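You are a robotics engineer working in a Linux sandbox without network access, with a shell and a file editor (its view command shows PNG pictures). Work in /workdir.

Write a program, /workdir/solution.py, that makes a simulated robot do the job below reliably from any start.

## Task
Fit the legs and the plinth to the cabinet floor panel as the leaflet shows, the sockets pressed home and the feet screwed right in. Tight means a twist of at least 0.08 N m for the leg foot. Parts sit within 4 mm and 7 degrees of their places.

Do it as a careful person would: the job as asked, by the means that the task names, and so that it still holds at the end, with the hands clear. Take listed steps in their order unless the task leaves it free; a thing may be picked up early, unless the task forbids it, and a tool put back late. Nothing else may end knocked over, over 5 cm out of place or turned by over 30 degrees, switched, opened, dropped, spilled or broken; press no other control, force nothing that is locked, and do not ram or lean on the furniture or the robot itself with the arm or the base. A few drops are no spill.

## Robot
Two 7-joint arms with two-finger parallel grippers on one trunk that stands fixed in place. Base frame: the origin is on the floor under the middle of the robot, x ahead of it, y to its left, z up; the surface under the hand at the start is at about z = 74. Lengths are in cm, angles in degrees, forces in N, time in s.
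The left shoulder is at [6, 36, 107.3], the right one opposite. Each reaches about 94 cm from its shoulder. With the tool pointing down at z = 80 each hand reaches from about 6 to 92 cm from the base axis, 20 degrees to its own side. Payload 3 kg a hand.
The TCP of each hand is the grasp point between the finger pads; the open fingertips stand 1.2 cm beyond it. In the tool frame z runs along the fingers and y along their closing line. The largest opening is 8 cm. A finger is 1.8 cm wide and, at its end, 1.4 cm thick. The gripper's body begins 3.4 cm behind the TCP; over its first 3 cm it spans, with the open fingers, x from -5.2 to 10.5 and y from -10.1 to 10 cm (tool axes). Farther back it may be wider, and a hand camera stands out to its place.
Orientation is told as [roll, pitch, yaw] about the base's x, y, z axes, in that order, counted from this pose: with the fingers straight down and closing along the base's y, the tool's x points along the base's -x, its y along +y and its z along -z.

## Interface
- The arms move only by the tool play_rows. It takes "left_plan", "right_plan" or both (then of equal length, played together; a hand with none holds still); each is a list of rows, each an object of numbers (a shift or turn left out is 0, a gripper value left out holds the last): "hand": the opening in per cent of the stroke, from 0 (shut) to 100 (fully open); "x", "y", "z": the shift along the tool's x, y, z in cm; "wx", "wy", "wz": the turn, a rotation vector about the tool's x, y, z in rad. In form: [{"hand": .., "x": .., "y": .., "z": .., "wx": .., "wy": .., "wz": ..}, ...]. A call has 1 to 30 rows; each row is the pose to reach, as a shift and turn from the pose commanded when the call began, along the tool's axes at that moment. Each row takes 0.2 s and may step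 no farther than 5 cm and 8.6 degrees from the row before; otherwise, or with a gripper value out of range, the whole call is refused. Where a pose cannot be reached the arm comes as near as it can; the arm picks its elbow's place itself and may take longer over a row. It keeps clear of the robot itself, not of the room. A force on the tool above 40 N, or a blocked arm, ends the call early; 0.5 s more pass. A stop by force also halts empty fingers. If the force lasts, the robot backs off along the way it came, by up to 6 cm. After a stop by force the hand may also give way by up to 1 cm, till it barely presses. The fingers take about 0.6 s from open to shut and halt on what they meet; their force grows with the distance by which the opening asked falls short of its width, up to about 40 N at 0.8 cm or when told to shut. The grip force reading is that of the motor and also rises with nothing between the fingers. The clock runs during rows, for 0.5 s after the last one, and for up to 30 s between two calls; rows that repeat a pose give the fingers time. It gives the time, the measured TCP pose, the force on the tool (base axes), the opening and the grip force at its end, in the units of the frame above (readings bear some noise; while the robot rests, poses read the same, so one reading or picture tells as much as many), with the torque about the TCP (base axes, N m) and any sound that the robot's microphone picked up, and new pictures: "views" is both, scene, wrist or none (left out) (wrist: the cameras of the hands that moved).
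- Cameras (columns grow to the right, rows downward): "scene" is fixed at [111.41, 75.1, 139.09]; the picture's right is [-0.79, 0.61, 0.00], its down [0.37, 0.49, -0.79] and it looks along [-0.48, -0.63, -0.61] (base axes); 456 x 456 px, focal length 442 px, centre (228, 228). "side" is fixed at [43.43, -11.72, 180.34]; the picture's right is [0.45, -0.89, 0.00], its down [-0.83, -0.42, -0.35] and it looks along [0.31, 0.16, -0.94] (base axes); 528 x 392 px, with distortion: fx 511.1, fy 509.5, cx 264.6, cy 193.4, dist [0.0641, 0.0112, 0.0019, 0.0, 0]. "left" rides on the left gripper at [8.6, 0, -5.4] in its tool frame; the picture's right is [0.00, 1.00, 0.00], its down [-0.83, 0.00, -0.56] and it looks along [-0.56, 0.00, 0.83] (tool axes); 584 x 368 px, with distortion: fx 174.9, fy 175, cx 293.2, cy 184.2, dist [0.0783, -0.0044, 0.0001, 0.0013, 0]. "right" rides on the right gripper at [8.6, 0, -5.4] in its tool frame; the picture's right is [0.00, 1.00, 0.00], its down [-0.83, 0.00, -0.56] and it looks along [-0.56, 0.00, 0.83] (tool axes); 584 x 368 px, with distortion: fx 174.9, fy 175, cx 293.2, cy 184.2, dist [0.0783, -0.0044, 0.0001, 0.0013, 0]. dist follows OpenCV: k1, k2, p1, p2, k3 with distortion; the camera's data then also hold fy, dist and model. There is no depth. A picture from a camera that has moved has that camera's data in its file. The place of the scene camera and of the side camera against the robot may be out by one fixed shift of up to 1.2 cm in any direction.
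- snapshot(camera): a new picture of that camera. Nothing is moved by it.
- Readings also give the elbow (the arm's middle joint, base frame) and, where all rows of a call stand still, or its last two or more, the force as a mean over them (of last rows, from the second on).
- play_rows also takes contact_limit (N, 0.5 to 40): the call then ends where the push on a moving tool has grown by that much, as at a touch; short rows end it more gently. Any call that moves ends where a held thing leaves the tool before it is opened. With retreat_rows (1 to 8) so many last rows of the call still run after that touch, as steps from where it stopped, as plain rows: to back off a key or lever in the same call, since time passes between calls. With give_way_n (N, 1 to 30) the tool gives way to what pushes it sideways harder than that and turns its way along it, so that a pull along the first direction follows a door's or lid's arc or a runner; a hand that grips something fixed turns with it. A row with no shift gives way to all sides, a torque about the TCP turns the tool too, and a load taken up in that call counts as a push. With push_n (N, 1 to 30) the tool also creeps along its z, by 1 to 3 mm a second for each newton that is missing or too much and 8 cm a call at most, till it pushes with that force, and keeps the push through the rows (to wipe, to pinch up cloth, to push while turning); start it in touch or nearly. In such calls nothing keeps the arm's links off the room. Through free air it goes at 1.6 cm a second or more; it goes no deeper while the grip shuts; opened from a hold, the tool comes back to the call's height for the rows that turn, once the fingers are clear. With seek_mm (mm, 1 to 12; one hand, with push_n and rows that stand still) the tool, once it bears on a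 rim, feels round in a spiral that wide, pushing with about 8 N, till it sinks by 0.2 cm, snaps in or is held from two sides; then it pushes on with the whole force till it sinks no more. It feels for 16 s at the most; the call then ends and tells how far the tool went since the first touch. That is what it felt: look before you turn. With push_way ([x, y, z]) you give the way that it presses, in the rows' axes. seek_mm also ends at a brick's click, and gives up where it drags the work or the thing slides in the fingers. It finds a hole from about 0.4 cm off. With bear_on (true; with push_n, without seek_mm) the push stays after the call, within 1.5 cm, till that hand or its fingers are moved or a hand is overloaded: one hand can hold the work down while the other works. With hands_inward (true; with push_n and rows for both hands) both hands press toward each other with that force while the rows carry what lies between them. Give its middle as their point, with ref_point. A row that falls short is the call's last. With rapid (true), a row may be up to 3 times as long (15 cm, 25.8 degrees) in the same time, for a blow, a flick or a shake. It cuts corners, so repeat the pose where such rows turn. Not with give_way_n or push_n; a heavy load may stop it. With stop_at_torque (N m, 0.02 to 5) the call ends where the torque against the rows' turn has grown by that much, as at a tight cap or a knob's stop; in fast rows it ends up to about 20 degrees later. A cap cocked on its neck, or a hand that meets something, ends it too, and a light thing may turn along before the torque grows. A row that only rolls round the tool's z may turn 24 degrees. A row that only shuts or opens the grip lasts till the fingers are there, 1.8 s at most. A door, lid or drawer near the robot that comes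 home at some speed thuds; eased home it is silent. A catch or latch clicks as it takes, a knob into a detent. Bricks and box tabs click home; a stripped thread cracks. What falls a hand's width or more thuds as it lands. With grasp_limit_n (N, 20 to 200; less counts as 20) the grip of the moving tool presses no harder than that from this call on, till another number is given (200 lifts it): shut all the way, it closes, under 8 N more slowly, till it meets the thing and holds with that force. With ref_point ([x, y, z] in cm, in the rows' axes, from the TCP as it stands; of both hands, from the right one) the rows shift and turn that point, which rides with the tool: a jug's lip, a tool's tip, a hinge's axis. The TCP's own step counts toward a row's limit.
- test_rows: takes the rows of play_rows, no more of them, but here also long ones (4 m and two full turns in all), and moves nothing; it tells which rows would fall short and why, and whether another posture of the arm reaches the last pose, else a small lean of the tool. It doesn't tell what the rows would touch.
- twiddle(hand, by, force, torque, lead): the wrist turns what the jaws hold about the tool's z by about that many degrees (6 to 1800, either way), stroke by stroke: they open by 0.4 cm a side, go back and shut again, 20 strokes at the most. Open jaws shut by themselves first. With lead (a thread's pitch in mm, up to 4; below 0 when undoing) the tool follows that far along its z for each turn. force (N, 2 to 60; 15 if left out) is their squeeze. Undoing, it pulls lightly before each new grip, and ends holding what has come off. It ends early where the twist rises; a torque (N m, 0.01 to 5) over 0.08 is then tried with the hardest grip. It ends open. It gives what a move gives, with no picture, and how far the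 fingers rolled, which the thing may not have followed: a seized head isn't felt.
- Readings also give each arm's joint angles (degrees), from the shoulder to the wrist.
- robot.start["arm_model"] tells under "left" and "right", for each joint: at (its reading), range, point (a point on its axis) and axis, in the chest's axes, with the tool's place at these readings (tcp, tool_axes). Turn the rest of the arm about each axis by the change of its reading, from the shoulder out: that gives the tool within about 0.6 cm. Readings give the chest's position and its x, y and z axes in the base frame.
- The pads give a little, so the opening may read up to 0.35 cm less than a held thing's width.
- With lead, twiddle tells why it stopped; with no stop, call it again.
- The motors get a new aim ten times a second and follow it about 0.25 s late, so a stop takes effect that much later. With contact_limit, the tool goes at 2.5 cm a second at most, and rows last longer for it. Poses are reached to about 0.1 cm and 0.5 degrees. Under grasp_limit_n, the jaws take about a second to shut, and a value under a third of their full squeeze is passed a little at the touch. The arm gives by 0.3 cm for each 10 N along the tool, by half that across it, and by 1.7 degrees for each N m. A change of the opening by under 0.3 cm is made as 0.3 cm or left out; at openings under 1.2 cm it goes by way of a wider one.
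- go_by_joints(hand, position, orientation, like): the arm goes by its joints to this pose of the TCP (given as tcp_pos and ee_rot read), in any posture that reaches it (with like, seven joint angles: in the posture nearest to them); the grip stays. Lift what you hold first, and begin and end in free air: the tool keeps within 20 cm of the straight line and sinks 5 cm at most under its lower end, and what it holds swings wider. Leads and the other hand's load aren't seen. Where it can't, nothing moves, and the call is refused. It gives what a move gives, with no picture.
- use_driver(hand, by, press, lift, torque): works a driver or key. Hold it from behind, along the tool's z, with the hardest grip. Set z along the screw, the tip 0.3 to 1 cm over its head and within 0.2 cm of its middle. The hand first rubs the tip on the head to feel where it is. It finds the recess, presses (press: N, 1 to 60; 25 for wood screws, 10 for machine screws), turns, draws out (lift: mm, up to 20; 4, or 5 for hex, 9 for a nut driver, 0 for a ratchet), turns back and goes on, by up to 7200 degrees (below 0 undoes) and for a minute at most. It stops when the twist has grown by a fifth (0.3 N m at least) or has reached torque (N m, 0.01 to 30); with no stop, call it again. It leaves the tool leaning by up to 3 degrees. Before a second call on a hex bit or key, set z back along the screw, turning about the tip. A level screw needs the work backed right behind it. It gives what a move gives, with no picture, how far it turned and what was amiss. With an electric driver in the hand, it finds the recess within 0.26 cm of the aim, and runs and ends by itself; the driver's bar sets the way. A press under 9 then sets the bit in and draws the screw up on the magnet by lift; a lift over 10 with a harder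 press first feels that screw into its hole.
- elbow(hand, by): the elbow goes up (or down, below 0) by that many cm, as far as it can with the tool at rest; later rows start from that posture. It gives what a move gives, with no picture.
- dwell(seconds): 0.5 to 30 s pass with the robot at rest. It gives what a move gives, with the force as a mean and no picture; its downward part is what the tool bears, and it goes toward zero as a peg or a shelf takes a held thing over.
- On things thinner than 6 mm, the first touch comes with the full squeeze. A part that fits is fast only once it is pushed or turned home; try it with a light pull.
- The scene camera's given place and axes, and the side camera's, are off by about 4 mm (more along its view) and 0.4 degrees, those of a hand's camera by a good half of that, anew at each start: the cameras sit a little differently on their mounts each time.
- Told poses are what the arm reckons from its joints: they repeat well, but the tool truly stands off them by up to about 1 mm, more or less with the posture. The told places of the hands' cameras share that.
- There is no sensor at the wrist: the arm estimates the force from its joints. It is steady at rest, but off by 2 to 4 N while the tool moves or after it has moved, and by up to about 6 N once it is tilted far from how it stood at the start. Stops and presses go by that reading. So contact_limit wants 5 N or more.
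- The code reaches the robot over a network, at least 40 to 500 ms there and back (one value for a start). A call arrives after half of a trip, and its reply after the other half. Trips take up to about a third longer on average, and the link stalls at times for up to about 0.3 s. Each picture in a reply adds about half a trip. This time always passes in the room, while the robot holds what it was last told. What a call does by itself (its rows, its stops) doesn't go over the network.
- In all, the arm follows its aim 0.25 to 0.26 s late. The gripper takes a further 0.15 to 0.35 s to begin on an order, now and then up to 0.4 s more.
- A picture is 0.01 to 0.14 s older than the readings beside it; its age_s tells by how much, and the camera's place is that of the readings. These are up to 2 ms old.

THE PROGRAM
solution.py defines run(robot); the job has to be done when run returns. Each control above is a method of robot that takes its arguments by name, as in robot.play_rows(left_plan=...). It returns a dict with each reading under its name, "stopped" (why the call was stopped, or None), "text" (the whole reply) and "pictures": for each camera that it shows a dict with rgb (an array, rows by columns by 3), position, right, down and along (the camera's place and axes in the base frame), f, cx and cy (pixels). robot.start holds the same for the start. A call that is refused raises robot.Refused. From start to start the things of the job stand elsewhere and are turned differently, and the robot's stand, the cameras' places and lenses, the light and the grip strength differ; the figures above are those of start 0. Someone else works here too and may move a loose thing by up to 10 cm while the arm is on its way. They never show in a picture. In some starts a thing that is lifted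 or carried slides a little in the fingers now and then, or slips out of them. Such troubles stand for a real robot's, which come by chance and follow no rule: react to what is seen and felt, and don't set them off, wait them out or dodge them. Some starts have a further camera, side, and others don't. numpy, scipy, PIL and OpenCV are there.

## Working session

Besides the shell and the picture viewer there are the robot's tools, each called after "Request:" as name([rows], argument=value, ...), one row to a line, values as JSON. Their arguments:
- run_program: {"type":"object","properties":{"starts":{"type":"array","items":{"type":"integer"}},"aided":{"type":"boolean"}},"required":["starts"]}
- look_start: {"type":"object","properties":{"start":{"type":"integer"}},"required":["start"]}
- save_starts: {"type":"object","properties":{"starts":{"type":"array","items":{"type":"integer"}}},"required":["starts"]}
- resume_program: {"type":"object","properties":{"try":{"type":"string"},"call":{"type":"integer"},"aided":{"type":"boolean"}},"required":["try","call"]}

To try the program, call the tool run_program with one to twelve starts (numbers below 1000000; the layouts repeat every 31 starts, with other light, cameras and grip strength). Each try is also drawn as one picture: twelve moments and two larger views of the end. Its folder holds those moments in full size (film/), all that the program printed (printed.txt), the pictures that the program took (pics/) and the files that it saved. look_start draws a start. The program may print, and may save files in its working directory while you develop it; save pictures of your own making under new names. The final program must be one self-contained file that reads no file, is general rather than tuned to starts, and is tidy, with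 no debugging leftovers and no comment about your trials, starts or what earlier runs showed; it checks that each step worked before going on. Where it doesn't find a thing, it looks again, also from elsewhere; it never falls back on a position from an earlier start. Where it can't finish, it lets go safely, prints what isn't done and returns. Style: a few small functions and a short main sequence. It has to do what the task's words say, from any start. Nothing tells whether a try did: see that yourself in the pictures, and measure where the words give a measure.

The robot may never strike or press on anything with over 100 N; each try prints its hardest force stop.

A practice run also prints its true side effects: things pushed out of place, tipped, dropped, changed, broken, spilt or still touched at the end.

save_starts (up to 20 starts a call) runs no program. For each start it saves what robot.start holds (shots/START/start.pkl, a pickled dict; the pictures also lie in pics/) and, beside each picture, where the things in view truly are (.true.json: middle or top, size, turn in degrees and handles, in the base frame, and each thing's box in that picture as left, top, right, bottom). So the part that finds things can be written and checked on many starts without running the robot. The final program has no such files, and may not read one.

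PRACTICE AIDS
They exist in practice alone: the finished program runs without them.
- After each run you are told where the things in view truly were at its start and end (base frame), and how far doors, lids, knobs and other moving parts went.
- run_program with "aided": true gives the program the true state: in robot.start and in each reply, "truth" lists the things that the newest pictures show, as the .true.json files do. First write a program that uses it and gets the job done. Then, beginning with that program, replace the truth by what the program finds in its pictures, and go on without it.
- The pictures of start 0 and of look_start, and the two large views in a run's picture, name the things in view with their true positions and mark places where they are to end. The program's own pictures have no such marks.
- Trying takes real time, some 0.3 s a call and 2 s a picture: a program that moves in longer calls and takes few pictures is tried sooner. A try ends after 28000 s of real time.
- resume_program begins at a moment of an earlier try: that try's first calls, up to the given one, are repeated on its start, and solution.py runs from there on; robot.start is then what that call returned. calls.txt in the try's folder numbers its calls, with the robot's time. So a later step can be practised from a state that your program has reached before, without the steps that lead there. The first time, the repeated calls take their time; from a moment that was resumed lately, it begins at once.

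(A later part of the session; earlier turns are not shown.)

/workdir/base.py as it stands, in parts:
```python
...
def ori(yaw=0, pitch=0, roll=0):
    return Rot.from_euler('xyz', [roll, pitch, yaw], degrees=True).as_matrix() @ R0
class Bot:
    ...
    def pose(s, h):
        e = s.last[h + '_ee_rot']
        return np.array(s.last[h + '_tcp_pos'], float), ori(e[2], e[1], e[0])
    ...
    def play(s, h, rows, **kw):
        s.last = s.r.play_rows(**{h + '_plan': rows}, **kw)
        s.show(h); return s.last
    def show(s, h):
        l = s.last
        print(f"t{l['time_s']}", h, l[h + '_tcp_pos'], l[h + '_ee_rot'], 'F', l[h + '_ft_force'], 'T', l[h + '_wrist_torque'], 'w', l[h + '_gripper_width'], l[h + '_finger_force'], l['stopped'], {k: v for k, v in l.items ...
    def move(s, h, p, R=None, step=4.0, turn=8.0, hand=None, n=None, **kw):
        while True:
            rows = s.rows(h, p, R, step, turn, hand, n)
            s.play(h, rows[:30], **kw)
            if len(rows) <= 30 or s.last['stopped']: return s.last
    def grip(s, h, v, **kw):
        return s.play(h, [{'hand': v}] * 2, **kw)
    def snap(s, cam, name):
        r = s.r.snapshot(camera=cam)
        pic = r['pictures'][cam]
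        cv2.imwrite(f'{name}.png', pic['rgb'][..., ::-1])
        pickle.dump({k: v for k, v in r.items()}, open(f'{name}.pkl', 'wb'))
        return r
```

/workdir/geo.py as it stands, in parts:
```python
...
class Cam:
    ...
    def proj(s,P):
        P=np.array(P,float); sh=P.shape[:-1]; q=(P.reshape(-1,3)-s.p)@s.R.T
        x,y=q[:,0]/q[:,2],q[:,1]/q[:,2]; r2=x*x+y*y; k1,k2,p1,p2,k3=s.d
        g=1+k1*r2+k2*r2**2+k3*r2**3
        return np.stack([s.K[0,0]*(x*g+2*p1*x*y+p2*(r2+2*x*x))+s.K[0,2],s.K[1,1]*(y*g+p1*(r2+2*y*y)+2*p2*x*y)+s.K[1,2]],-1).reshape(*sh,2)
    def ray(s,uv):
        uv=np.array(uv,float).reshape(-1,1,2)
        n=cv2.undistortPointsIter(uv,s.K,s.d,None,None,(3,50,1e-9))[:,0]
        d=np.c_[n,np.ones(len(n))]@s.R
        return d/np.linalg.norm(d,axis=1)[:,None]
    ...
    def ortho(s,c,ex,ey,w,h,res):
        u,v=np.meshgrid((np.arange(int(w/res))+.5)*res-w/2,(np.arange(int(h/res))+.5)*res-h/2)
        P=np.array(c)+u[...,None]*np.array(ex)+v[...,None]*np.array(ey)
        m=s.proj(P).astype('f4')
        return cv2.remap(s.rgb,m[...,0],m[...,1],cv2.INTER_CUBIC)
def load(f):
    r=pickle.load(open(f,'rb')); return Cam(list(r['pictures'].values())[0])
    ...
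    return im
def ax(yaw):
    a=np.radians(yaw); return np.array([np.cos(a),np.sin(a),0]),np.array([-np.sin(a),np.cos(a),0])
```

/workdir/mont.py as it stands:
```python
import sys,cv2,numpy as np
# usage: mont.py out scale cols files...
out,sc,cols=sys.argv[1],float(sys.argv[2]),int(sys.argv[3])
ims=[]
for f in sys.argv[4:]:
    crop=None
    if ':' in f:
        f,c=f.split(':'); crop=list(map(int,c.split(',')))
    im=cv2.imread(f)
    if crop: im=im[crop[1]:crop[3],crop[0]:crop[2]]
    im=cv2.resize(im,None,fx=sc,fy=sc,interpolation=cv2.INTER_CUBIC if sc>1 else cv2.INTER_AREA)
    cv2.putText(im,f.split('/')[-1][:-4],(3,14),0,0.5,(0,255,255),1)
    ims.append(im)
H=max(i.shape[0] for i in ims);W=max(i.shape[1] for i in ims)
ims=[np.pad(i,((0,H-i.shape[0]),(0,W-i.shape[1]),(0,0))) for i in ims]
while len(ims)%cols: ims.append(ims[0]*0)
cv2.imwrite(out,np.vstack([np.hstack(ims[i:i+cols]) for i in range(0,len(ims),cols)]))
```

View /workdir/v/a.png

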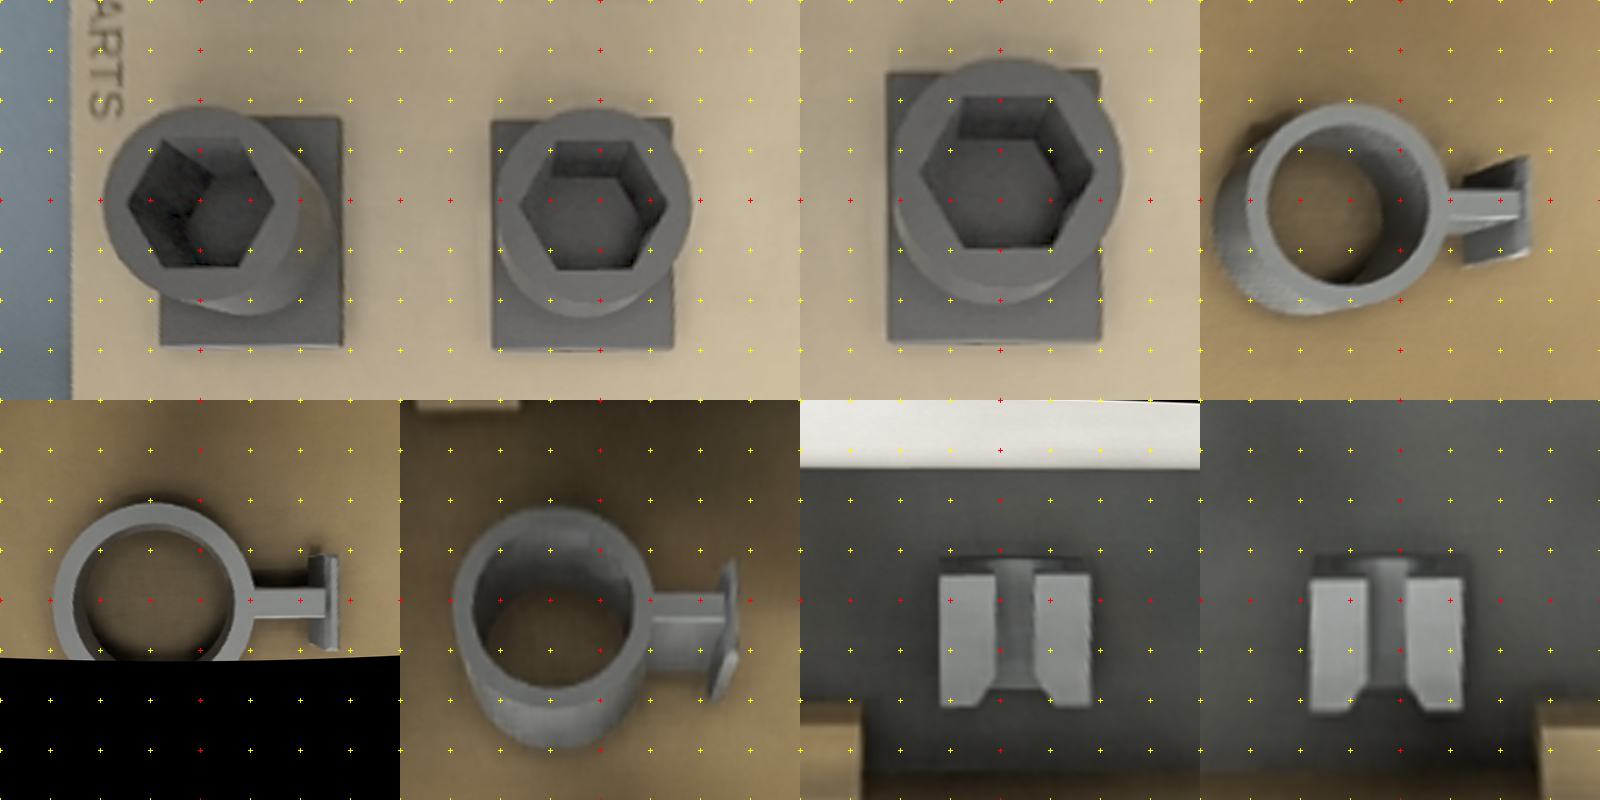

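View /workdir/v/b.png

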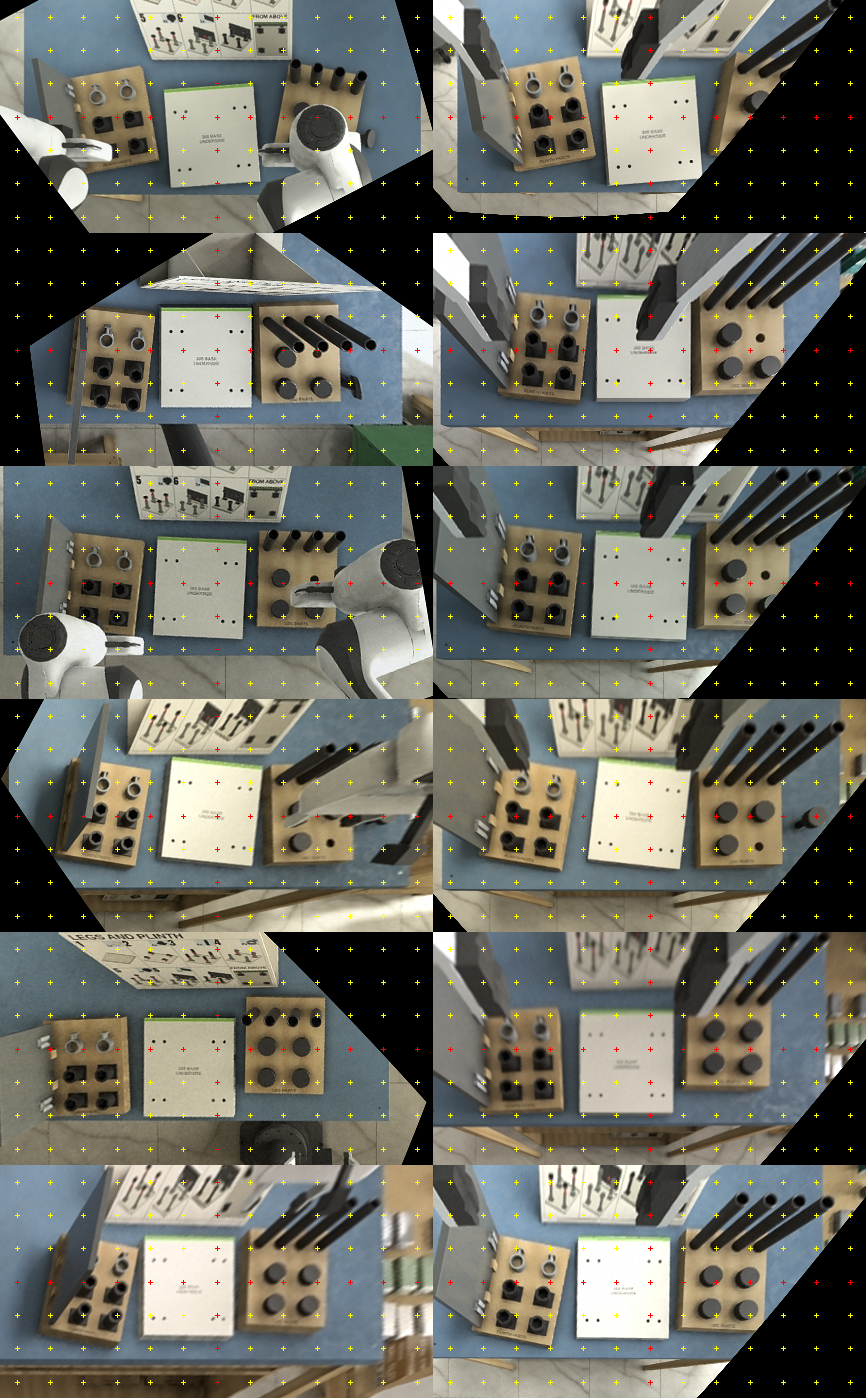

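```bash
cd /workdir; python3 - <<'E'
s=open('base.py').read()
s=s.replace("""if not k.startswith(('left_', 'right_', 'chest',""","""if 'joints allow' not in k and not k.startswith(('left_', 'right_', 'chest',""")
s+='''
def ax(yaw):
    a=np.radians(yaw); return np.array([np.cos(a),np.sin(a),0]),np.array([-np.sin(a),np.cos(a),0])
Z=np.array([0,0,1.])
def truth(r,name=None):
    for t in r.get('truth',{}).get('things',[]) if isinstance(r.get('truth'),dict) else r.get('truth',[]):
        if name is None or name in t['name']: print('   ',t['name'],t['centre'],t['yaw'],t['tilt'],{k:v for k,v in t.items() if k not in('name','centre','yaw','tilt','size','box','foot_top_z')})
'''
open('base.py','w').write(s)
E
cat > e2.py <<'E'
def run(robot):
    b = Bot(robot)
    ex,ey=ax(4); c=np.array([69.9,10.8,75.8])
    b.move('left', [66.3, 32.2, 95], ori(100), hand=68)
    for k in range(3): b.move('left', [66.3, 32.2, 82], ori(100))
    b.snap('left','s0')
    b.move('left', [66.3, 32.2, 78.3], ori(100))
    b.grip('left',0)
    b.snap('left','s1')
    b.move('left', [66.3, 32.2, 98], ori(100))
    b.move('left', [66.3, 10, 98], ori(100))
    b.move('right', [57, -17, 103], ori(70))
    b.move('right', [62, -8, 97], ori(70,-50))
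    truth(b.snap('right','s2'),'sock')
    b.move('right', [57, -20, 103], ori(0))
    p=c-9.2*ex+8.7*ey
    for k in range(2): b.move('left', p+Z*(1.9+4), ori(94))
    truth(b.snap('left','s3'),'sock')
    for k in range(2): b.move('left', p+Z*(1.9+1.4), ori(94))
    truth(b.snap('left','s4'),'sock')
    for k in range(12):
        b.play('left',[{'z':0.15}]*3)
        if b.last['left_ft_force'][2]>30 or b.last['stopped']: break
    truth(b.snap('left','s5'),'sock')
    print(b.last['text'])
E
cat base.py e2.py > solution.py
```

```text
(no output)
```

Request:
run_program(starts=[0], aided=true)

```text
start 0: the program ran to its end; ended at 47 s after 33 calls; force stops 0; side effects: ul socket1 is still touched; picture: runs/004_start0/film.png
truly, at the start (base frame, cm): cabinet floor panel middle [69.9, 10.8, 74.9], turned -86.0 degrees; leg tube middle [86.5, -13.9, 80.2], turned -100.0 degrees; leg tube middle [85.4, -19.8, 80.2], turned -100.0 degrees; leg tube middle [84.3, -25.7, 80.2], turned -100.0 degrees; leg tube middle [83.2, -31.6, 80.2], turned -100.0 degrees; plinth clip middle [81.3, 44.1, 77.1], turned -80.0 degrees; plinth clip middle [82.9, 35.3, 77.1], turned -80.0 degrees; plinth middle [72.7, 49.7, 83.6], turned 10.0 degrees; leg socket middle [64.7, 41.1, 77.1], turned -80.0 degrees; leg foot middle [67.5, -14.5, 76.1], turned -100.0 degrees; leg socket middle [66.3, 32.2, 77.1], turned -80.0 degrees; leg foot middle [68.9, -35.0, 75.8], turned -85.0 degrees; leg socket middle [72.5, 42.5, 77.1], turned -80.0 degrees; leg foot middle [76.4, -16.1, 76.1], turned -100.0 degrees; leg socket middle [74.2, 33.7, 77.1], turned -80.0 degrees; leg foot middle [65.7, -24.3, 76.1], turned -123.0 degrees
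truly, at the end (base frame, cm): cabinet floor panel middle [69.9, 10.8, 74.9], turned -86.0 degrees; leg tube middle [86.5, -13.9, 80.2], turned -100.0 degrees; leg tube middle [85.4, -19.8, 80.2], turned -100.0 degrees; leg tube middle [84.3, -25.7, 80.2], turned -100.0 degrees; leg tube middle [83.2, -31.6, 80.2], turned -100.0 degrees; plinth clip middle [81.3, 44.1, 77.1], turned -80.0 degrees; plinth clip middle [82.9, 35.3, 77.1], turned -80.0 degrees; plinth middle [72.7, 49.7, 83.6], turned 10.0 degrees; leg socket middle [64.7, 41.1, 77.1], turned -80.0 degrees; leg foot middle [67.5, -14.5, 76.1], turned -100.0 degrees; leg socket middle [60.3, 18.9, 77.7], turned -86.0 degrees; leg foot middle [68.9, -35.0, 75.8], turned -85.0 degrees; leg socket middle [72.5, 42.5, 77.1], turned -80.0 degrees; leg foot middle [76.4, -16.1, 76.1], turned -100.0 degrees; leg socket middle [74.2, 33.7, 77.1], turned -80.0 degrees; leg foot middle [65.7, -24.3, 76.1], turned -123.0 degrees
socket [60.2, 18.9, 77.8] -86.0 1 {}
    leg socket [72.5, 42.5, 77.1] -80.0 0 {}
    leg socket [74.2, 33.7, 77.1] -80.0 0 {}
t31.8 left [60.14, 18.86, 78.99] [-0.3, -0.1, 93.8] F [-0.6, -0.8, 0.9] T [0.11, -0.17, 0.04] w 4.15 39.6 None {}
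t33.1 left [60.13, 18.86, 78.89] [-0.3, -0.1, 93.8] F [-0.4, -1.2, 1.5] T [0.21, -0.14, 0.0] w 4.15 40.2 None {}
t34.5 left [60.14, 18.87, 78.89] [-0.3, 0.1, 93.7] F [-1.8, -0.5, 5.9] T [0.15, -0.09, -0.03] w 4.15 40.5 None {}
t35.9 left [60.14, 18.84, 78.88] [-0.4, 0.1, 93.8] F [-1.3, 0.7, 8.0] T [0.19, -0.09, -0.04] w 4.15 39.9 None {}
t37.2 left [60.16, 18.85, 78.88] [-0.4, 0.1, 93.8] F [-1.1, 0.1, 11.1] T [0.14, 0.1, -0.01] w 4.15 39.9 None {}
t38.6 left [60.22, 18.86, 78.9] [-0.5, 0.2, 93.8] F [-2.0, 2.3, 15.9] T [0.39, 0.04, 0.09] w 4.15 39.9 None {}
t40.0 left [60.25, 18.86, 78.9] [-0.5, 0.2, 93.8] F [-1.5, 4.2, 16.7] T [-0.07, 0.2, 0.04] w 4.15 39.9 None {}
t41.3 left [60.29, 18.85, 78.9] [-0.4, 0.3, 93.8] F [-3.0, 4.7, 18.9] T [-0.27, 0.11, -0.04] w 4.15 39.8 None {}
t42.7 left [60.3, 18.84, 78.9] [-0.6, 0.5, 93.8] F [-3.4, 3.5, 22.6] T [-0.24, 0.08, -0.05] w 4.15 40.1 None {}
t44.1 left [60.32, 18.84, 78.89] [-0.5, 0.5, 93.8] F [-3.9, 3.8, 25.1] T [0.23, 0.18, 0.03] w 4.15 40.0 None {}
t45.4 left [60.33, 18.84, 78.89] [-0.5, 0.5, 93.8] F [-5.6, 4.8, 29.1] T [-0.27, 0.2, -0.15] w 4.15 39.6 None {}
t46.8 left [60.34, 18.84, 78.89] [-0.5, 0.5, 93.8] F [-6.3, 4.9, 31.4] T [-0.1, 0.24, -0.03] w 4.15 40.5 None {}
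    leg socket [64.7, 41.1, 77.1] -80.0 0 {}
    leg socket [60.3, 18.9, 77.7] -86.0 1 {}
    leg socket [72.5, 42.5, 77.1] -80.0 0 {}
    leg socket [74.2, 33.7, 77.1] -80.0 0 {}
time_s: 46.8
left_tcp_pos: [60.34, 18.84, 78.89]
left_ee_rot: [-0.5, 0.5, 93.8]
left_ft_force: [-6.3, 4.9, 31.4]
left_mean force: [-6.39, 5.01, 31.31]
left_wrist_torque: [-0.1, 0.24, -0.03]
left_gripper_width: 4.15
left_finger_force: 40.5
left_joint angles: [29.6, 31.9, -11.2, 121.9, 13.7, 26.8, 101.7]
left_elbow: [27.3, 25.71, 129.91]
right_tcp_pos: [56.89, -20.01, 103.03]
right_ee_rot: [0.2, 0.1, -0.1]
right_ft_force: [0.0, 0.0, -0.4]
right_mean force: [0.08, -0.1, -0.38]
right_wrist_torque: [-0.07, 0.03, 0.06]
right_gripper_width: 7.99
right_finger_force: 0.1
right_joint angles: [13.4, 0.3, 4.0, 124.5, 0.3, 55.3, 17.3]
right_elbow: [14.1, -33.5, 138.9]
left joints allow a turn about the tool's z of: [360.0, -50.0]
chest position: [-0.06, -0.0, 107.3]
chest axes: [[1.0, 0.0, 0.0008], [0.0, 1.0, 0.0001], [-0.0008, -0.0001, 1.0]]
```

```bash
cd /workdir; d=runs/004_start0; grep -v "^    " $d/printed.txt | head -19 | cut -c1-200;  python3 mont.py v/a.png 2 3 $d/s{0,1,2,3,4,5}.png:150,100,430,340
```

```text
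t3.4 left [66.26, 32.16, 95.0] [0.0, -0.1, 100.0] F [1.0, -0.8, -0.1] T [0.14, -0.02, -0.05] w 5.4 0.0 None {}
t5.0 left [66.32, 32.18, 81.98] [-0.1, 0.0, 99.9] F [0.0, -1.4, -0.2] T [0.14, -0.16, -0.03] w 5.4 0.1 None {}
t6.0 left [66.33, 32.18, 81.98] [0.0, -0.1, 99.9] F [-0.6, -0.7, -1.3] T [0.17, -0.2, 0.06] w 5.4 0.0 None {}
t7.0 left [66.29, 32.25, 81.98] [0.0, -0.1, 99.9] F [0.1, -0.7, -1.2] T [0.21, -0.13, -0.01] w 5.4 0.1 None {}
t8.4 left [66.27, 32.21, 78.36] [0.4, 0.3, 100.4] F [0.3, 1.1, -0.4] T [-0.02, -0.13, 0.01] w 5.4 0.1 None {}
t10.7 left [66.27, 32.21, 78.38] [0.3, 0.3, 100.4] F [0.7, 1.0, -0.4] T [-0.01, -0.07, 0.02] w 4.15 39.7 None {}
t13.1 left [66.2, 32.14, 98.02] [-0.2, -0.1, 99.8] F [0.3, -0.9, -0.6] T [0.1, -0.09, 0.06] w 4.15 40.3 None {}
t15.9 left [66.34, 10.13, 97.94] [-0.1, 0.4, 100.0] F [0.7, 0.1, -0.9] T [0.14, 0.01, -0.03] w 4.15 39.9 None {}
t18.4 right [57.03, -16.94, 102.99] [0.1, 0.0, 70.3] F [1.5, 0.7, 0.3] T [-0.08, 0.0, 0.0] w 7.99 0.0 None {}
t20.6 right [62.06, -8.11, 97.05] [-0.5, -49.8, 70.1] F [1.8, -0.5, 0.5] T [-0.06, 0.01, -0.03] w 7.99 0.0 None {}
t24.0 right [56.94, -20.03, 103.01] [0.1, 0.2, -0.1] F [-0.5, -0.3, -0.2] T [0.01, -0.04, 0.07] w 7.99 0.0 None {}
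t26.5 left [60.17, 18.71, 81.8] [-0.2, 0.3, 94.1] F [0.5, -0.8, 0.3] T [0.18, -0.14, 0.02] w 4.15 40.0 None {}
t27.5 left [60.1, 18.76, 81.7] [0.2, -0.1, 94.1] F [0.3, 0.1, -2.4] T [0.1, -0.17, 0.08] w 4.15 40.1 None {}
t29.0 left [60.13, 18.86, 79.04] [0.2, -0.1, 94.1] F [0.2, -1.9, -0.5] T [0.18, -0.12, -0.04] w 4.15 39.9 None {}
t30.0 left [60.14, 18.86, 79.09] [-0.3, -0.1, 93.8] F [0.6, -0.7, -0.1] T [0.19, -0.08, 0.03] w 4.15 40.4 None {}
t31.8 left [60.14, 18.86, 78.99] [-0.3, -0.1, 93.8] F [-0.6, -0.8, 0.9] T [0.11, -0.17, 0.04] w 4.15 39.6 None {}
t33.1 left [60.13, 18.86, 78.89] [-0.3, -0.1, 93.8] F [-0.4, -1.2, 1.5] T [0.21, -0.14, 0.0] w 4.15 40.2 None {}
t34.5 left [60.14, 18.87, 78.89] [-0.3, 0.1, 93.7] F [-1.8, -0.5, 5.9] T [0.15, -0.09, -0.03] w 4.15 40.5 None {}
t35.9 left [60.14, 18.84, 78.88] [-0.4, 0.1, 93.8] F [-1.3, 0.7, 8.0] T [0.19, -0.09, -0.04] w 4.15 39.9 None {}
```

View /workdir/v/a.png

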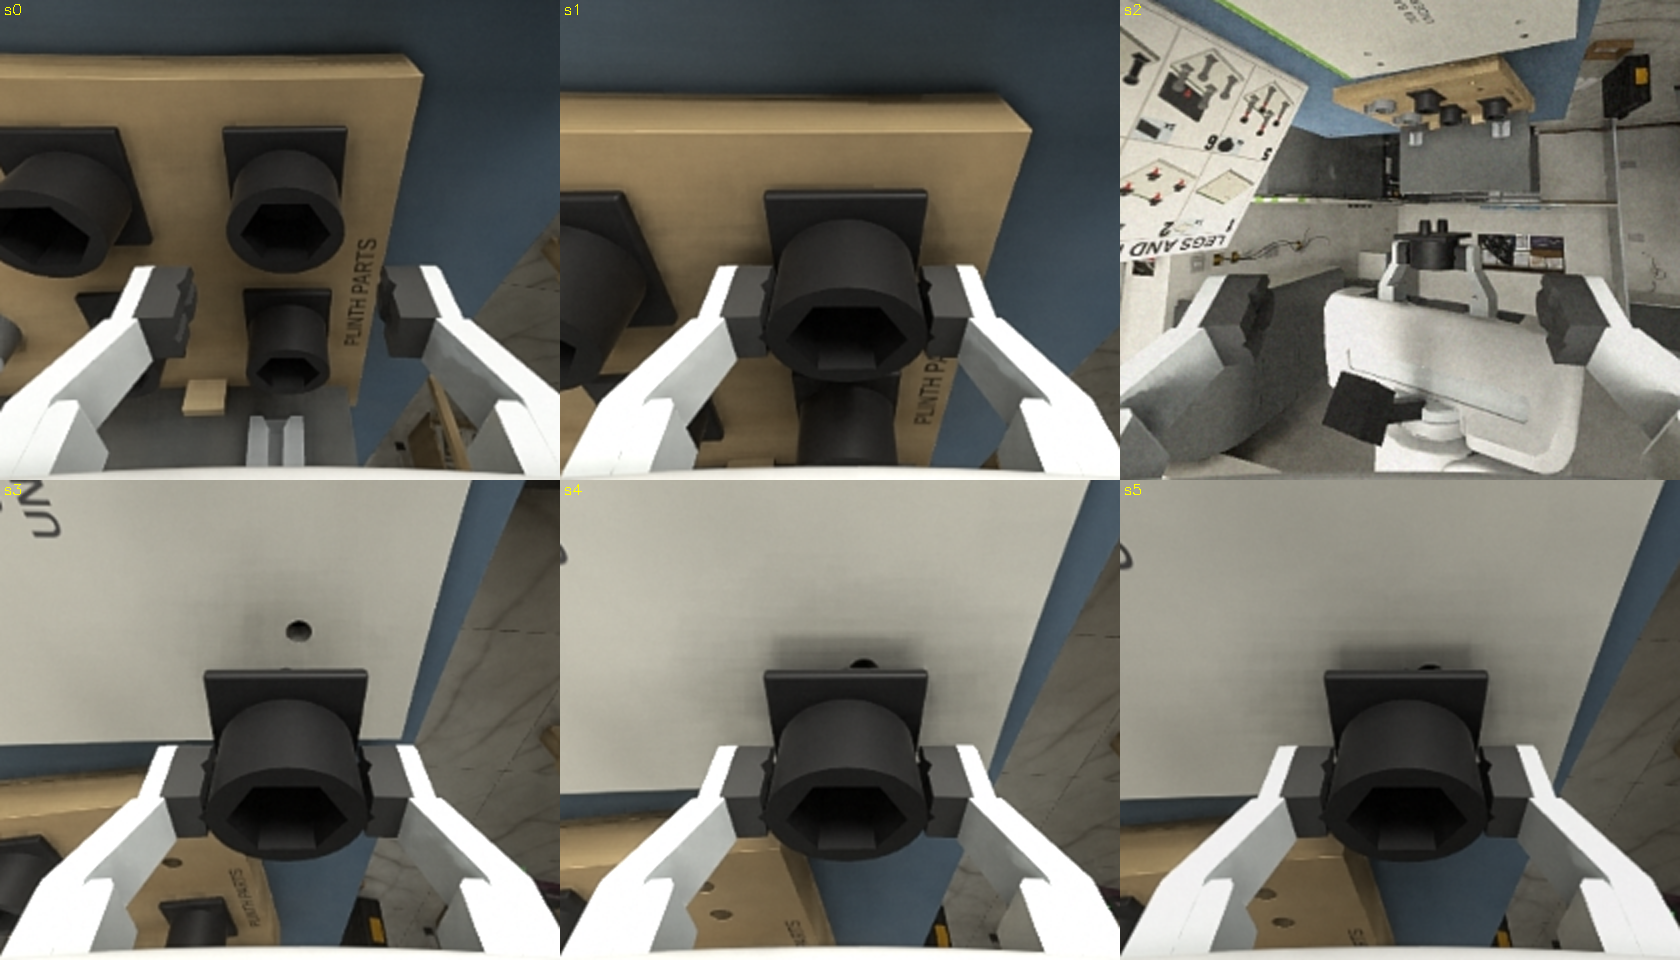

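```bash
cd /workdir; cat > e3.py <<'E'
def run(robot):
    b = Bot(robot)
    ex,ey=ax(4); c=np.array([69.9,10.8,75.8])
    b.move('left', [55, 45, 102], ori(0))
    for k,(p,o) in enumerate([([68,8,95],ori(0)),([68,10,88],ori(0)),([68,10,92],ori(70)),([66,6,92],ori(-80)),([66,8,92],ori(-150)),([64,6,95],ori(0,20)),([66,8,92],ori(0,0,20))]):
        b.move('right',p,o); b.snap('right',f'r{k}')
    b.move('right', [57, -20, 103], ori(0))
    for k,(p,o) in enumerate([([68,12,95],ori(0)),([68,10,88],ori(0)),([68,10,92],ori(-70)),([68,12,92],ori(0)),([68,14,92],ori(80)),([68,12,92],ori(160)),([68,12,92],ori(80)),([64,12,95],ori(0,20)),([66,12,92],ori(0,0,-20))]):
        b.move('left',p,o); b.snap('left',f'l{k}')
    b.move('left', [66.3, 32.2, 95], ori(100), hand=68)
    for k in range(2): b.move('left', [66.3, 32.2, 82], ori(100))
    b.move('left', [66.3, 32.2, 78.3], ori(100))
    b.grip('left',0)
    b.move('left', [66.3, 32.2, 84], ori(100))
    p=c-9.6*ex+8.7*ey
    for k in range(2): b.move('left', p+Z*(1.9+4), ori(94))
    for k in range(2): b.move('left', p+Z*(1.9+1.4), ori(94))
    truth(b.snap('left','s4'),'sock')
    for k in range(16):
        b.play('left',[{'z':0.15}]*3)
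        if b.last['left_ft_force'][2]>36 or b.last['stopped']: break
    truth(b.snap('left','s5'),'sock')
E
cat base.py e3.py > solution.py
```

```text
(no output)
```

Request:
run_program(starts=[0], aided=true)

```text
start 0: the program ran to its end; ended at 88 s after 62 calls; force stops 0; side effects: ul socket1 is still touched; picture: runs/005_start0/film.png
truly, at the start (base frame, cm): cabinet floor panel middle [69.9, 10.8, 74.9], turned -86.0 degrees; leg tube middle [86.5, -13.9, 80.2], turned -100.0 degrees; leg tube middle [85.4, -19.8, 80.2], turned -100.0 degrees; leg tube middle [84.3, -25.7, 80.2], turned -100.0 degrees; leg tube middle [83.2, -31.6, 80.2], turned -100.0 degrees; plinth clip middle [81.3, 44.1, 77.1], turned -80.0 degrees; plinth clip middle [82.9, 35.3, 77.1], turned -80.0 degrees; plinth middle [72.7, 49.7, 83.6], turned 10.0 degrees; leg socket middle [64.7, 41.1, 77.1], turned -80.0 degrees; leg foot middle [67.5, -14.5, 76.1], turned -100.0 degrees; leg socket middle [66.3, 32.2, 77.1], turned -80.0 degrees; leg foot middle [68.9, -35.0, 75.8], turned -85.0 degrees; leg socket middle [72.5, 42.5, 77.1], turned -80.0 degrees; leg foot middle [76.4, -16.1, 76.1], turned -100.0 degrees; leg socket middle [74.2, 33.7, 77.1], turned -80.0 degrees; leg foot middle [65.7, -24.3, 76.1], turned -123.0 degrees
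truly, at the end (base frame, cm): cabinet floor panel middle [70.0, 10.8, 74.9], turned -86.0 degrees; leg tube middle [86.5, -13.9, 80.2], turned -100.0 degrees; leg tube middle [85.4, -19.8, 80.2], turned -100.0 degrees; leg tube middle [84.3, -25.7, 80.2], turned -100.0 degrees; leg tube middle [83.2, -31.6, 80.2], turned -100.0 degrees; plinth clip middle [81.3, 44.1, 77.1], turned -80.0 degrees; plinth clip middle [82.9, 35.3, 77.1], turned -80.0 degrees; plinth middle [72.7, 49.7, 83.6], turned 10.0 degrees; leg socket middle [64.7, 41.1, 77.1], turned -80.0 degrees; leg foot middle [67.5, -14.5, 76.1], turned -100.0 degrees; leg socket middle [59.7, 18.8, 76.6], turned -86.0 degrees; leg foot middle [68.9, -35.0, 75.8], turned -85.0 degrees; leg socket middle [72.5, 42.5, 77.1], turned -80.0 degrees; leg foot middle [76.4, -16.1, 76.1], turned -100.0 degrees; leg socket middle [74.2, 33.7, 77.1], turned -80.0 degrees; leg foot middle [65.7, -24.3, 76.1], turned -123.0 degrees
0 left [59.74, 18.86, 81.67] [0.3, -0.1, 94.2] F [0.2, -1.1, -1.3] T [0.14, -0.09, -0.07] w 4.15 39.8 None {}
t64.0 left [59.7, 18.79, 79.09] [-0.2, 0.3, 94.2] F [-0.1, 1.2, -1.1] T [-0.15, -0.17, 0.04] w 4.15 39.6 None {}
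t65.0 left [59.69, 18.8, 79.08] [0.3, -0.1, 93.7] F [-0.6, 0.1, -1.5] T [0.1, -0.22, 0.02] w 4.15 40.0 None {}
    leg socket [64.7, 41.1, 77.1] -80.0 0 {}
    leg socket [59.7, 18.8, 77.9] -86.0 1 {}
    leg socket [72.5, 42.5, 77.1] -80.0 0 {}
    leg socket [74.2, 33.7, 77.1] -80.0 0 {}
t66.8 left [59.68, 18.84, 78.99] [0.3, -0.1, 93.7] F [-0.1, -0.1, -1.4] T [0.03, -0.15, 0.07] w 4.15 40.6 None {}
t68.1 left [59.69, 18.8, 78.8] [0.3, -0.1, 93.7] F [0.0, 0.1, -1.5] T [-0.02, -0.03, 0.05] w 4.15 40.2 None {}
t69.5 left [59.69, 18.78, 78.7] [0.3, -0.1, 93.8] F [-0.6, 0.2, 0.0] T [-0.06, -0.14, 0.06] w 4.15 40.2 None {}
t70.8 left [59.67, 18.78, 78.61] [0.3, -0.1, 93.8] F [-0.8, 0.1, 1.8] T [-0.02, -0.1, 0.15] w 4.15 39.7 None {}
t72.2 left [59.67, 18.78, 78.58] [0.3, -0.1, 93.8] F [-1.3, 0.5, 2.7] T [-0.05, -0.08, 0.15] w 4.15 39.8 None {}
t73.5 left [59.67, 18.79, 78.5] [0.3, -0.1, 93.8] F [-2.4, 0.4, 4.6] T [0.06, -0.09, 0.12] w 4.15 39.9 None {}
t74.9 left [59.67, 18.78, 78.34] [0.3, -0.1, 93.8] F [-2.1, -0.1, 5.1] T [0.09, -0.05, 0.08] w 4.15 40.3 None {}
t76.3 left [59.68, 18.78, 78.3] [0.4, 0.0, 93.8] F [-4.2, -1.3, 7.3] T [0.12, 0.05, 0.17] w 4.15 40.1 None {}
t77.7 left [59.68, 18.77, 78.3] [0.4, 0.0, 93.8] F [-5.2, -1.1, 10.7] T [0.16, 0.11, 0.15] w 4.15 39.7 None {}
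t79.1 left [59.68, 18.76, 78.27] [0.5, 0.0, 93.8] F [-5.9, -0.7, 13.8] T [0.16, 0.18, 0.17] w 4.15 39.9 None {}
t80.4 left [59.68, 18.77, 78.16] [0.5, 0.1, 93.8] F [-6.7, -0.3, 17.0] T [0.13, 0.25, 0.19] w 4.15 39.7 None {}
t81.8 left [59.68, 18.77, 78.16] [0.5, 0.1, 93.8] F [-7.4, -0.3, 19.0] T [0.14, 0.27, 0.19] w 4.15 39.5 None {}
t83.2 left [59.68, 18.78, 77.92] [0.5, 0.1, 93.8] F [-6.7, -0.3, 18.0] T [0.14, 0.25, 0.18] w 4.15 40.2 None {}
t84.5 left [59.69, 18.79, 77.83] [0.4, 0.1, 93.8] F [-7.1, -0.3, 18.6] T [0.14, 0.23, 0.17] w 4.15 39.8 None {}
t85.9 left [59.68, 18.78, 77.83] [0.3, -0.1, 93.9] F [-8.7, 0.2, 21.5] T [0.12, 0.22, 0.13] w 4.15 39.7 None {'heard': 'snap'}
t87.3 left [59.66, 18.77, 77.74] [0.2, -0.1, 93.9] F [-9.8, 0.8, 25.3] T [0.15, 0.16, 0.16] w 4.15 39.8 None {}
    leg socket [64.7, 41.1, 77.1] -80.0 0 {}
    leg socket [59.7, 18.8, 76.6] -86.0 1 {}
    leg socket [72.5, 42.5, 77.1] -80.0 0 {}
    leg socket [74.2, 33.7, 77.1] -80.0 0 {}
```

```bash
cd /workdir; cat > t3.py <<'E'
from geo import *
from scipy.optimize import least_squares
from scipy.spatial.transform import Rotation as Rot
d='runs/005_start0/'
ex,ey=ax(4); C=np.array([69.9,10.8,75.8])
H=[(x,y) for x in (-9.6,7.6) for y in (-10.3,-7.1,7.1,10.3)]
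obs=[]
for n in [f'r{k}' for k in range(7)]+[f'l{k}' for k in range(9)]:
    c=load(d+n+'.pkl')
    for i,(x,y) in enumerate(H):
        P=C+x*ex+y*ey
        u=c.proj(P)
        if not(15<u[0]<570 and 10<u[1]<225): continue
        g=c.ortho(P,ex,ey,2.6,2.6,0.04).astype(float).mean(2)
        bg=np.median(g); m=(g<0.72*bg)
        k,l,st,ce=cv2.connectedComponentsWithStats(m.astype('u1'))
        if k<2: continue
        j=1+np.argmax(st[1:,4]); dia=2*np.sqrt(st[j,4]/np.pi)*.04
        if not .7<dia<1.1: continue
        q=P+((ce[j,0]+.5)*.04-1.3)*ex+((ce[j,1]+.5)*.04-1.3)*ey
        obs.append((n,i,c,(c.ray(c.proj(q))@c.R.T)[0],dia))
print(len(obs),np.mean([o[4] for o in obs]))
def res(v,fix):
    out=[]
    for n,i,c,r,_ in obs:
        m=v[8:14] if n[0]=='r' else v[14:20]
        e1,e2=ax(v[2]); sx,sy,pp=v[4:7]
        x=-9.6 if i<4 else -9.6+sx; y=[-sy-pp,-sy+pp,sy-pp,sy+pp][i%4]
        P=np.array([v[0],v[1],v[3]])+x*e1+y*e2
        p=c.p+m[:3]@c.R; dd=Rot.from_rotvec(np.radians(m[3:])).apply(r)@c.R
        q=p+dd*(P[2]-p[2])/dd[2]
        out+=list((q-P)[:2])
    return np.r_[out,v[7],(v[3]-75.8)*fix]
for fix in (0,10):
    s=least_squares(res,np.r_[69.9,10.8,4,75.8,17.2,8.7,1.6,np.zeros(13)],args=(fix,))
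    np.set_printoptions(precision=3,suppress=True,linewidth=150)
    print(s.x[:7],s.x[8:14],s.x[14:],np.std(s.fun))
r=s.fun[:-2].reshape(-1,2)
for n in sorted({o[0] for o in obs}):
    m=np.array([o[0]==n for o in obs]); print(n,m.sum(),r[m].mean(0),r[m].std(0))
E
python3 t3.py
```

```text
106 0.9741303052555443
[69.773 10.717  4.296 75.794 17.208  8.798  1.599] [ 0.022 -0.166 -0.349  0.234  0.212 -0.107] [ 0.04   0.124 -0.089 -0.054 -0.016  0.042] 0.03196227205223456
[69.774 10.717  4.296 75.8   17.205  8.797  1.599] [ 0.022 -0.164 -0.35   0.234  0.213 -0.107] [ 0.04   0.126 -0.09  -0.054 -0.016  0.042] 0.03196521540615072
l0 8 [0.002 0.007] [0.013 0.016]
l1 8 [ 0.015 -0.014] [0.016 0.022]
l2 7 [-0.059 -0.015] [0.008 0.012]
l3 8 [-0.012 -0.008] [0.006 0.011]
l4 6 [-0.022 -0.014] [0.009 0.009]
l5 6 [-0.046  0.029] [0.017 0.02 ]
l6 7 [-0.008  0.04 ] [0.016 0.015]
l7 4 [-0.05   0.026] [0.007 0.02 ]
l8 7 [-0.04   0.007] [0.007 0.011]
r0 8 [ 0.039 -0.024] [0.011 0.012]
r1 8 [0.028 0.014] [0.012 0.006]
r2 7 [ 0.031 -0.044] [0.008 0.013]
r3 5 [0.018 0.038] [0.013 0.008]
r4 6 [0.072 0.005] [0.005 0.017]
r5 4 [-0.016  0.019] [0.013 0.008]
r6 7 [ 0.014 -0.028] [0.016 0.014]
```

```bash
cd /workdir
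cat > e4.py <<'E'
def tl(az,tilt):
    return ori(az,-tilt)
def run(robot):
    b = Bot(robot)
    ex,ey=ax(4.3); c=np.array([69.77,10.72,75.8])
    b.play('left',[{'z':0.15}]*3); b.play('left',[{'z':0.15}]*3)
    p=b.pose('left')[0]
    b.grip('left',68)
    b.move('left', p+Z*8, ori(94))
    b.move('left', [74.2, 33.7, 84], ori(100))
    for k in range(2): b.move('left', [74.2, 33.7, 78.3], ori(100))
    b.grip('left',0)
    b.move('left', [74.2, 33.7, 85], ori(100))
    p=c-9.6*ex-8.8*ey
    b.move('left', p+Z*8, ori(94.3))
    for k in range(2): b.move('left', p+Z*(1.9+1.4), ori(94.3))
    b.play('left',[{}]*10,push_n=8,seek_mm=4); print(b.last['text'][-400:])
    b.play('left',[{}]*10,push_n=30)
    b.play('left',[{}]*3)
    b.move('left',b.pose('left')[0]-ex*4.0,ori(94.3),step=1)
    b.grip('left',68)
    b.move('left',b.pose('left')[0]+Z*10)
    b.move('left',[62,25,100],ori(0),hand=100)
    truth(b.snap('left','p'))
    b.move('right',[78,-18,95],tl(20,25),hand=60)
    for k in range(2): b.move('right',[86.5,-13.9,90],tl(20,25))
    b.snap('right','t0')
    for k in range(2): b.move('right',[86.5,-13.9,84.6],tl(20,25))
    b.grip('right',0)
    b.snap('right','t1')
    b.move('right',[86.5,-13.9,90],tl(20,25))
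    b.move('right',[68,-2,100],tl(20,25))
    b.snap('right','t2')
    b.move('left',[64,20,96],ori(-70,0))
    b.move('left',[65,14,90],ori(-70,-40))
    truth(b.snap('left','t3'),'tube')
E
cat base.py e4.py > solution.py; tail -3 runs/005_start0/calls.txt
```

```text
60 85.9 s play_rows
61 87.3 s play_rows
62 87.5 s snapshot
```

Request:
resume_program(try="005_start0", call=61, aided=true)

```text
start 0: the program ran to its end; ended at 144 s after 34 calls; force stops 0; side effects: ul tube0 is still touched; picture: runs/006_start0/film.png
truly, at the start (base frame, cm): cabinet floor panel middle [69.9, 10.8, 74.9], turned -86.0 degrees; leg tube middle [86.5, -13.9, 80.2], turned -100.0 degrees; leg tube middle [85.4, -19.8, 80.2], turned -100.0 degrees; leg tube middle [84.3, -25.7, 80.2], turned -100.0 degrees; leg tube middle [83.2, -31.6, 80.2], turned -100.0 degrees; plinth clip middle [81.3, 44.1, 77.1], turned -80.0 degrees; plinth clip middle [82.9, 35.3, 77.1], turned -80.0 degrees; plinth middle [72.7, 49.7, 83.6], turned 10.0 degrees; leg socket middle [64.7, 41.1, 77.1], turned -80.0 degrees; leg foot middle [67.5, -14.5, 76.1], turned -100.0 degrees; leg socket middle [66.3, 32.2, 77.1], turned -80.0 degrees; leg foot middle [68.9, -35.0, 75.8], turned -85.0 degrees; leg socket middle [72.5, 42.5, 77.1], turned -80.0 degrees; leg foot middle [76.4, -16.1, 76.1], turned -100.0 degrees; leg socket middle [74.2, 33.7, 77.1], turned -80.0 degrees; leg foot middle [65.7, -24.3, 76.1], turned -123.0 degrees
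truly, at the end (base frame, cm): cabinet floor panel middle [67.1, 10.2, 74.9], turned -88.0 degrees; leg tube middle [68.0, -2.0, 95.7], turned -100.0 degrees; leg tube middle [85.4, -19.8, 80.2], turned -100.0 degrees; leg tube middle [84.3, -25.7, 80.2], turned -100.0 degrees; leg tube middle [83.2, -31.6, 80.2], turned -100.0 degrees; plinth clip middle [81.3, 44.1, 77.1], turned -80.0 degrees; plinth clip middle [82.9, 35.3, 77.1], turned -80.0 degrees; plinth middle [72.7, 49.7, 83.6], turned 10.0 degrees; leg socket middle [64.7, 41.1, 77.1], turned -80.0 degrees; leg foot middle [67.5, -14.5, 76.1], turned -100.0 degrees; leg socket middle [57.1, 18.6, 76.6], turned -88.0 degrees; leg foot middle [68.9, -35.0, 75.8], turned -85.0 degrees; leg socket middle [72.5, 42.5, 77.1], turned -80.0 degrees; leg foot middle [76.4, -16.1, 76.1], turned -100.0 degrees; leg socket middle [57.7, 1.0, 76.6], turned -88.0 degrees; leg foot middle [65.7, -24.3, 76.1], turned -123.0 degrees
7.47] [-0.7, 0.3, 93.7] F [0.4, 0.8, 0.4] T [-0.06, -0.02, 0.06] w 5.45 0.0 None {}
t121.9 left [56.93, 1.15, 81.75] [-0.1, -0.2, 94.1] F [-0.5, -0.8, -1.7] T [0.2, -0.25, -0.16] w 5.45 0.0 None {'left hand out of reach, approached as far as the arm can': 'row 2 (row 2: the arm would meet the other arm; short by 1.1 cm and 0.0 degrees)'}
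t125.2 left [61.95, 25.06, 100.02] [0.1, -0.1, -0.3] F [0.4, 0.0, -0.8] T [0.06, -0.1, -0.02] w 7.94 0.0 None {}
    cabinet floor panel [67.1, 10.2, 74.9] -88.0 0 {}
    leg tube [86.5, -13.9, 80.2] -100.0 0 {}
    leg tube [85.4, -19.8, 80.2] -100.0 0 {}
    leg tube [84.3, -25.7, 80.2] -100.0 0 {}
    leg tube [83.2, -31.6, 80.2] -100.0 0 {}
    plinth clip [81.3, 44.1, 77.1] -80.0 0 {}
    plinth clip [82.9, 35.3, 77.1] -80.0 0 {}
    plinth [72.7, 49.7, 83.6] 10.0 0 {}
    leg socket [64.7, 41.1, 77.1] -80.0 0 {}
    leg foot [67.5, -14.5, 76.1] -100.0 0 {}
    leg socket [57.1, 18.6, 76.6] -88.0 0 {}
    leg foot [68.9, -35.0, 75.8] -85.0 55 {}
    leg socket [72.5, 42.5, 77.1] -80.0 0 {}
    leg foot [76.4, -16.1, 76.1] -100.0 0 {}
    leg socket [57.7, 1.0, 76.6] -88.0 0 {}
    leg foot [65.7, -24.3, 76.1] -123.0 0 {}
t127.7 right [78.0, -18.11, 95.02] [-0.1, -24.8, 20.0] F [3.6, -1.5, -0.2] T [0.09, 0.19, 0.01] w 4.8 0.1 None {}
t129.2 right [86.55, -13.9, 89.96] [-0.1, -24.9, 20.0] F [3.3, -1.2, 0.6] T [0.02, 0.2, 0.12] w 4.8 0.1 None {}
t130.2 right [86.43, -13.77, 90.12] [0.1, -25.2, 19.9] F [3.1, -1.4, 0.2] T [0.03, 0.19, 0.11] w 4.8 0.0 None {}
t131.8 right [86.56, -13.96, 84.58] [0.1, -25.3, 19.9] F [2.6, 0.0, -0.3] T [-0.13, 0.15, 0.08] w 4.8 0.1 None {}
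t132.7 right [86.45, -13.91, 84.53] [-0.2, -24.7, 20.0] F [2.1, -0.3, -0.3] T [-0.03, 0.06, 0.11] w 4.8 0.2 None {}
t134.3 right [86.46, -13.9, 84.54] [-0.2, -24.7, 20.1] F [1.9, -0.5, -0.5] T [-0.02, 0.01, 0.1] w 3.19 40.7 None {}
t136.1 right [86.53, -13.98, 90.02] [0.1, -25.2, 19.9] F [1.7, -1.1, 0.8] T [0.09, 0.15, 0.08] w 3.19 39.7 None {}
t138.4 right [67.95, -2.02, 100.01] [0.2, -25.0, 20.0] F [2.2, -1.8, -1.7] T [0.04, 0.08, 0.03] w 3.19 40.2 None {}
t141.8 left [64.01, 19.97, 96.0] [-0.2, -0.1, -69.8] F [0.3, -0.4, 1.3] T [0.06, -0.05, 0.03] w 7.94 0.0 None {}
t143.6 left [65.02, 13.98, 90.1] [0.3, -40.3, -70.3] F [0.7, 2.0, -0.9] T [-0.23, 0.04, -0.21] w 7.94 0.1 None {}
    leg tube [68.0, -2.0, 95.7] -100.0 1 {}
    leg tube [85.4, -19.8, 80.2] -100.0 0 {}
    leg tube [84.3, -25.7, 80.2] -100.0 0 {}
    leg tube [83.2, -31.6, 80.2] -100.0 0 {}
```

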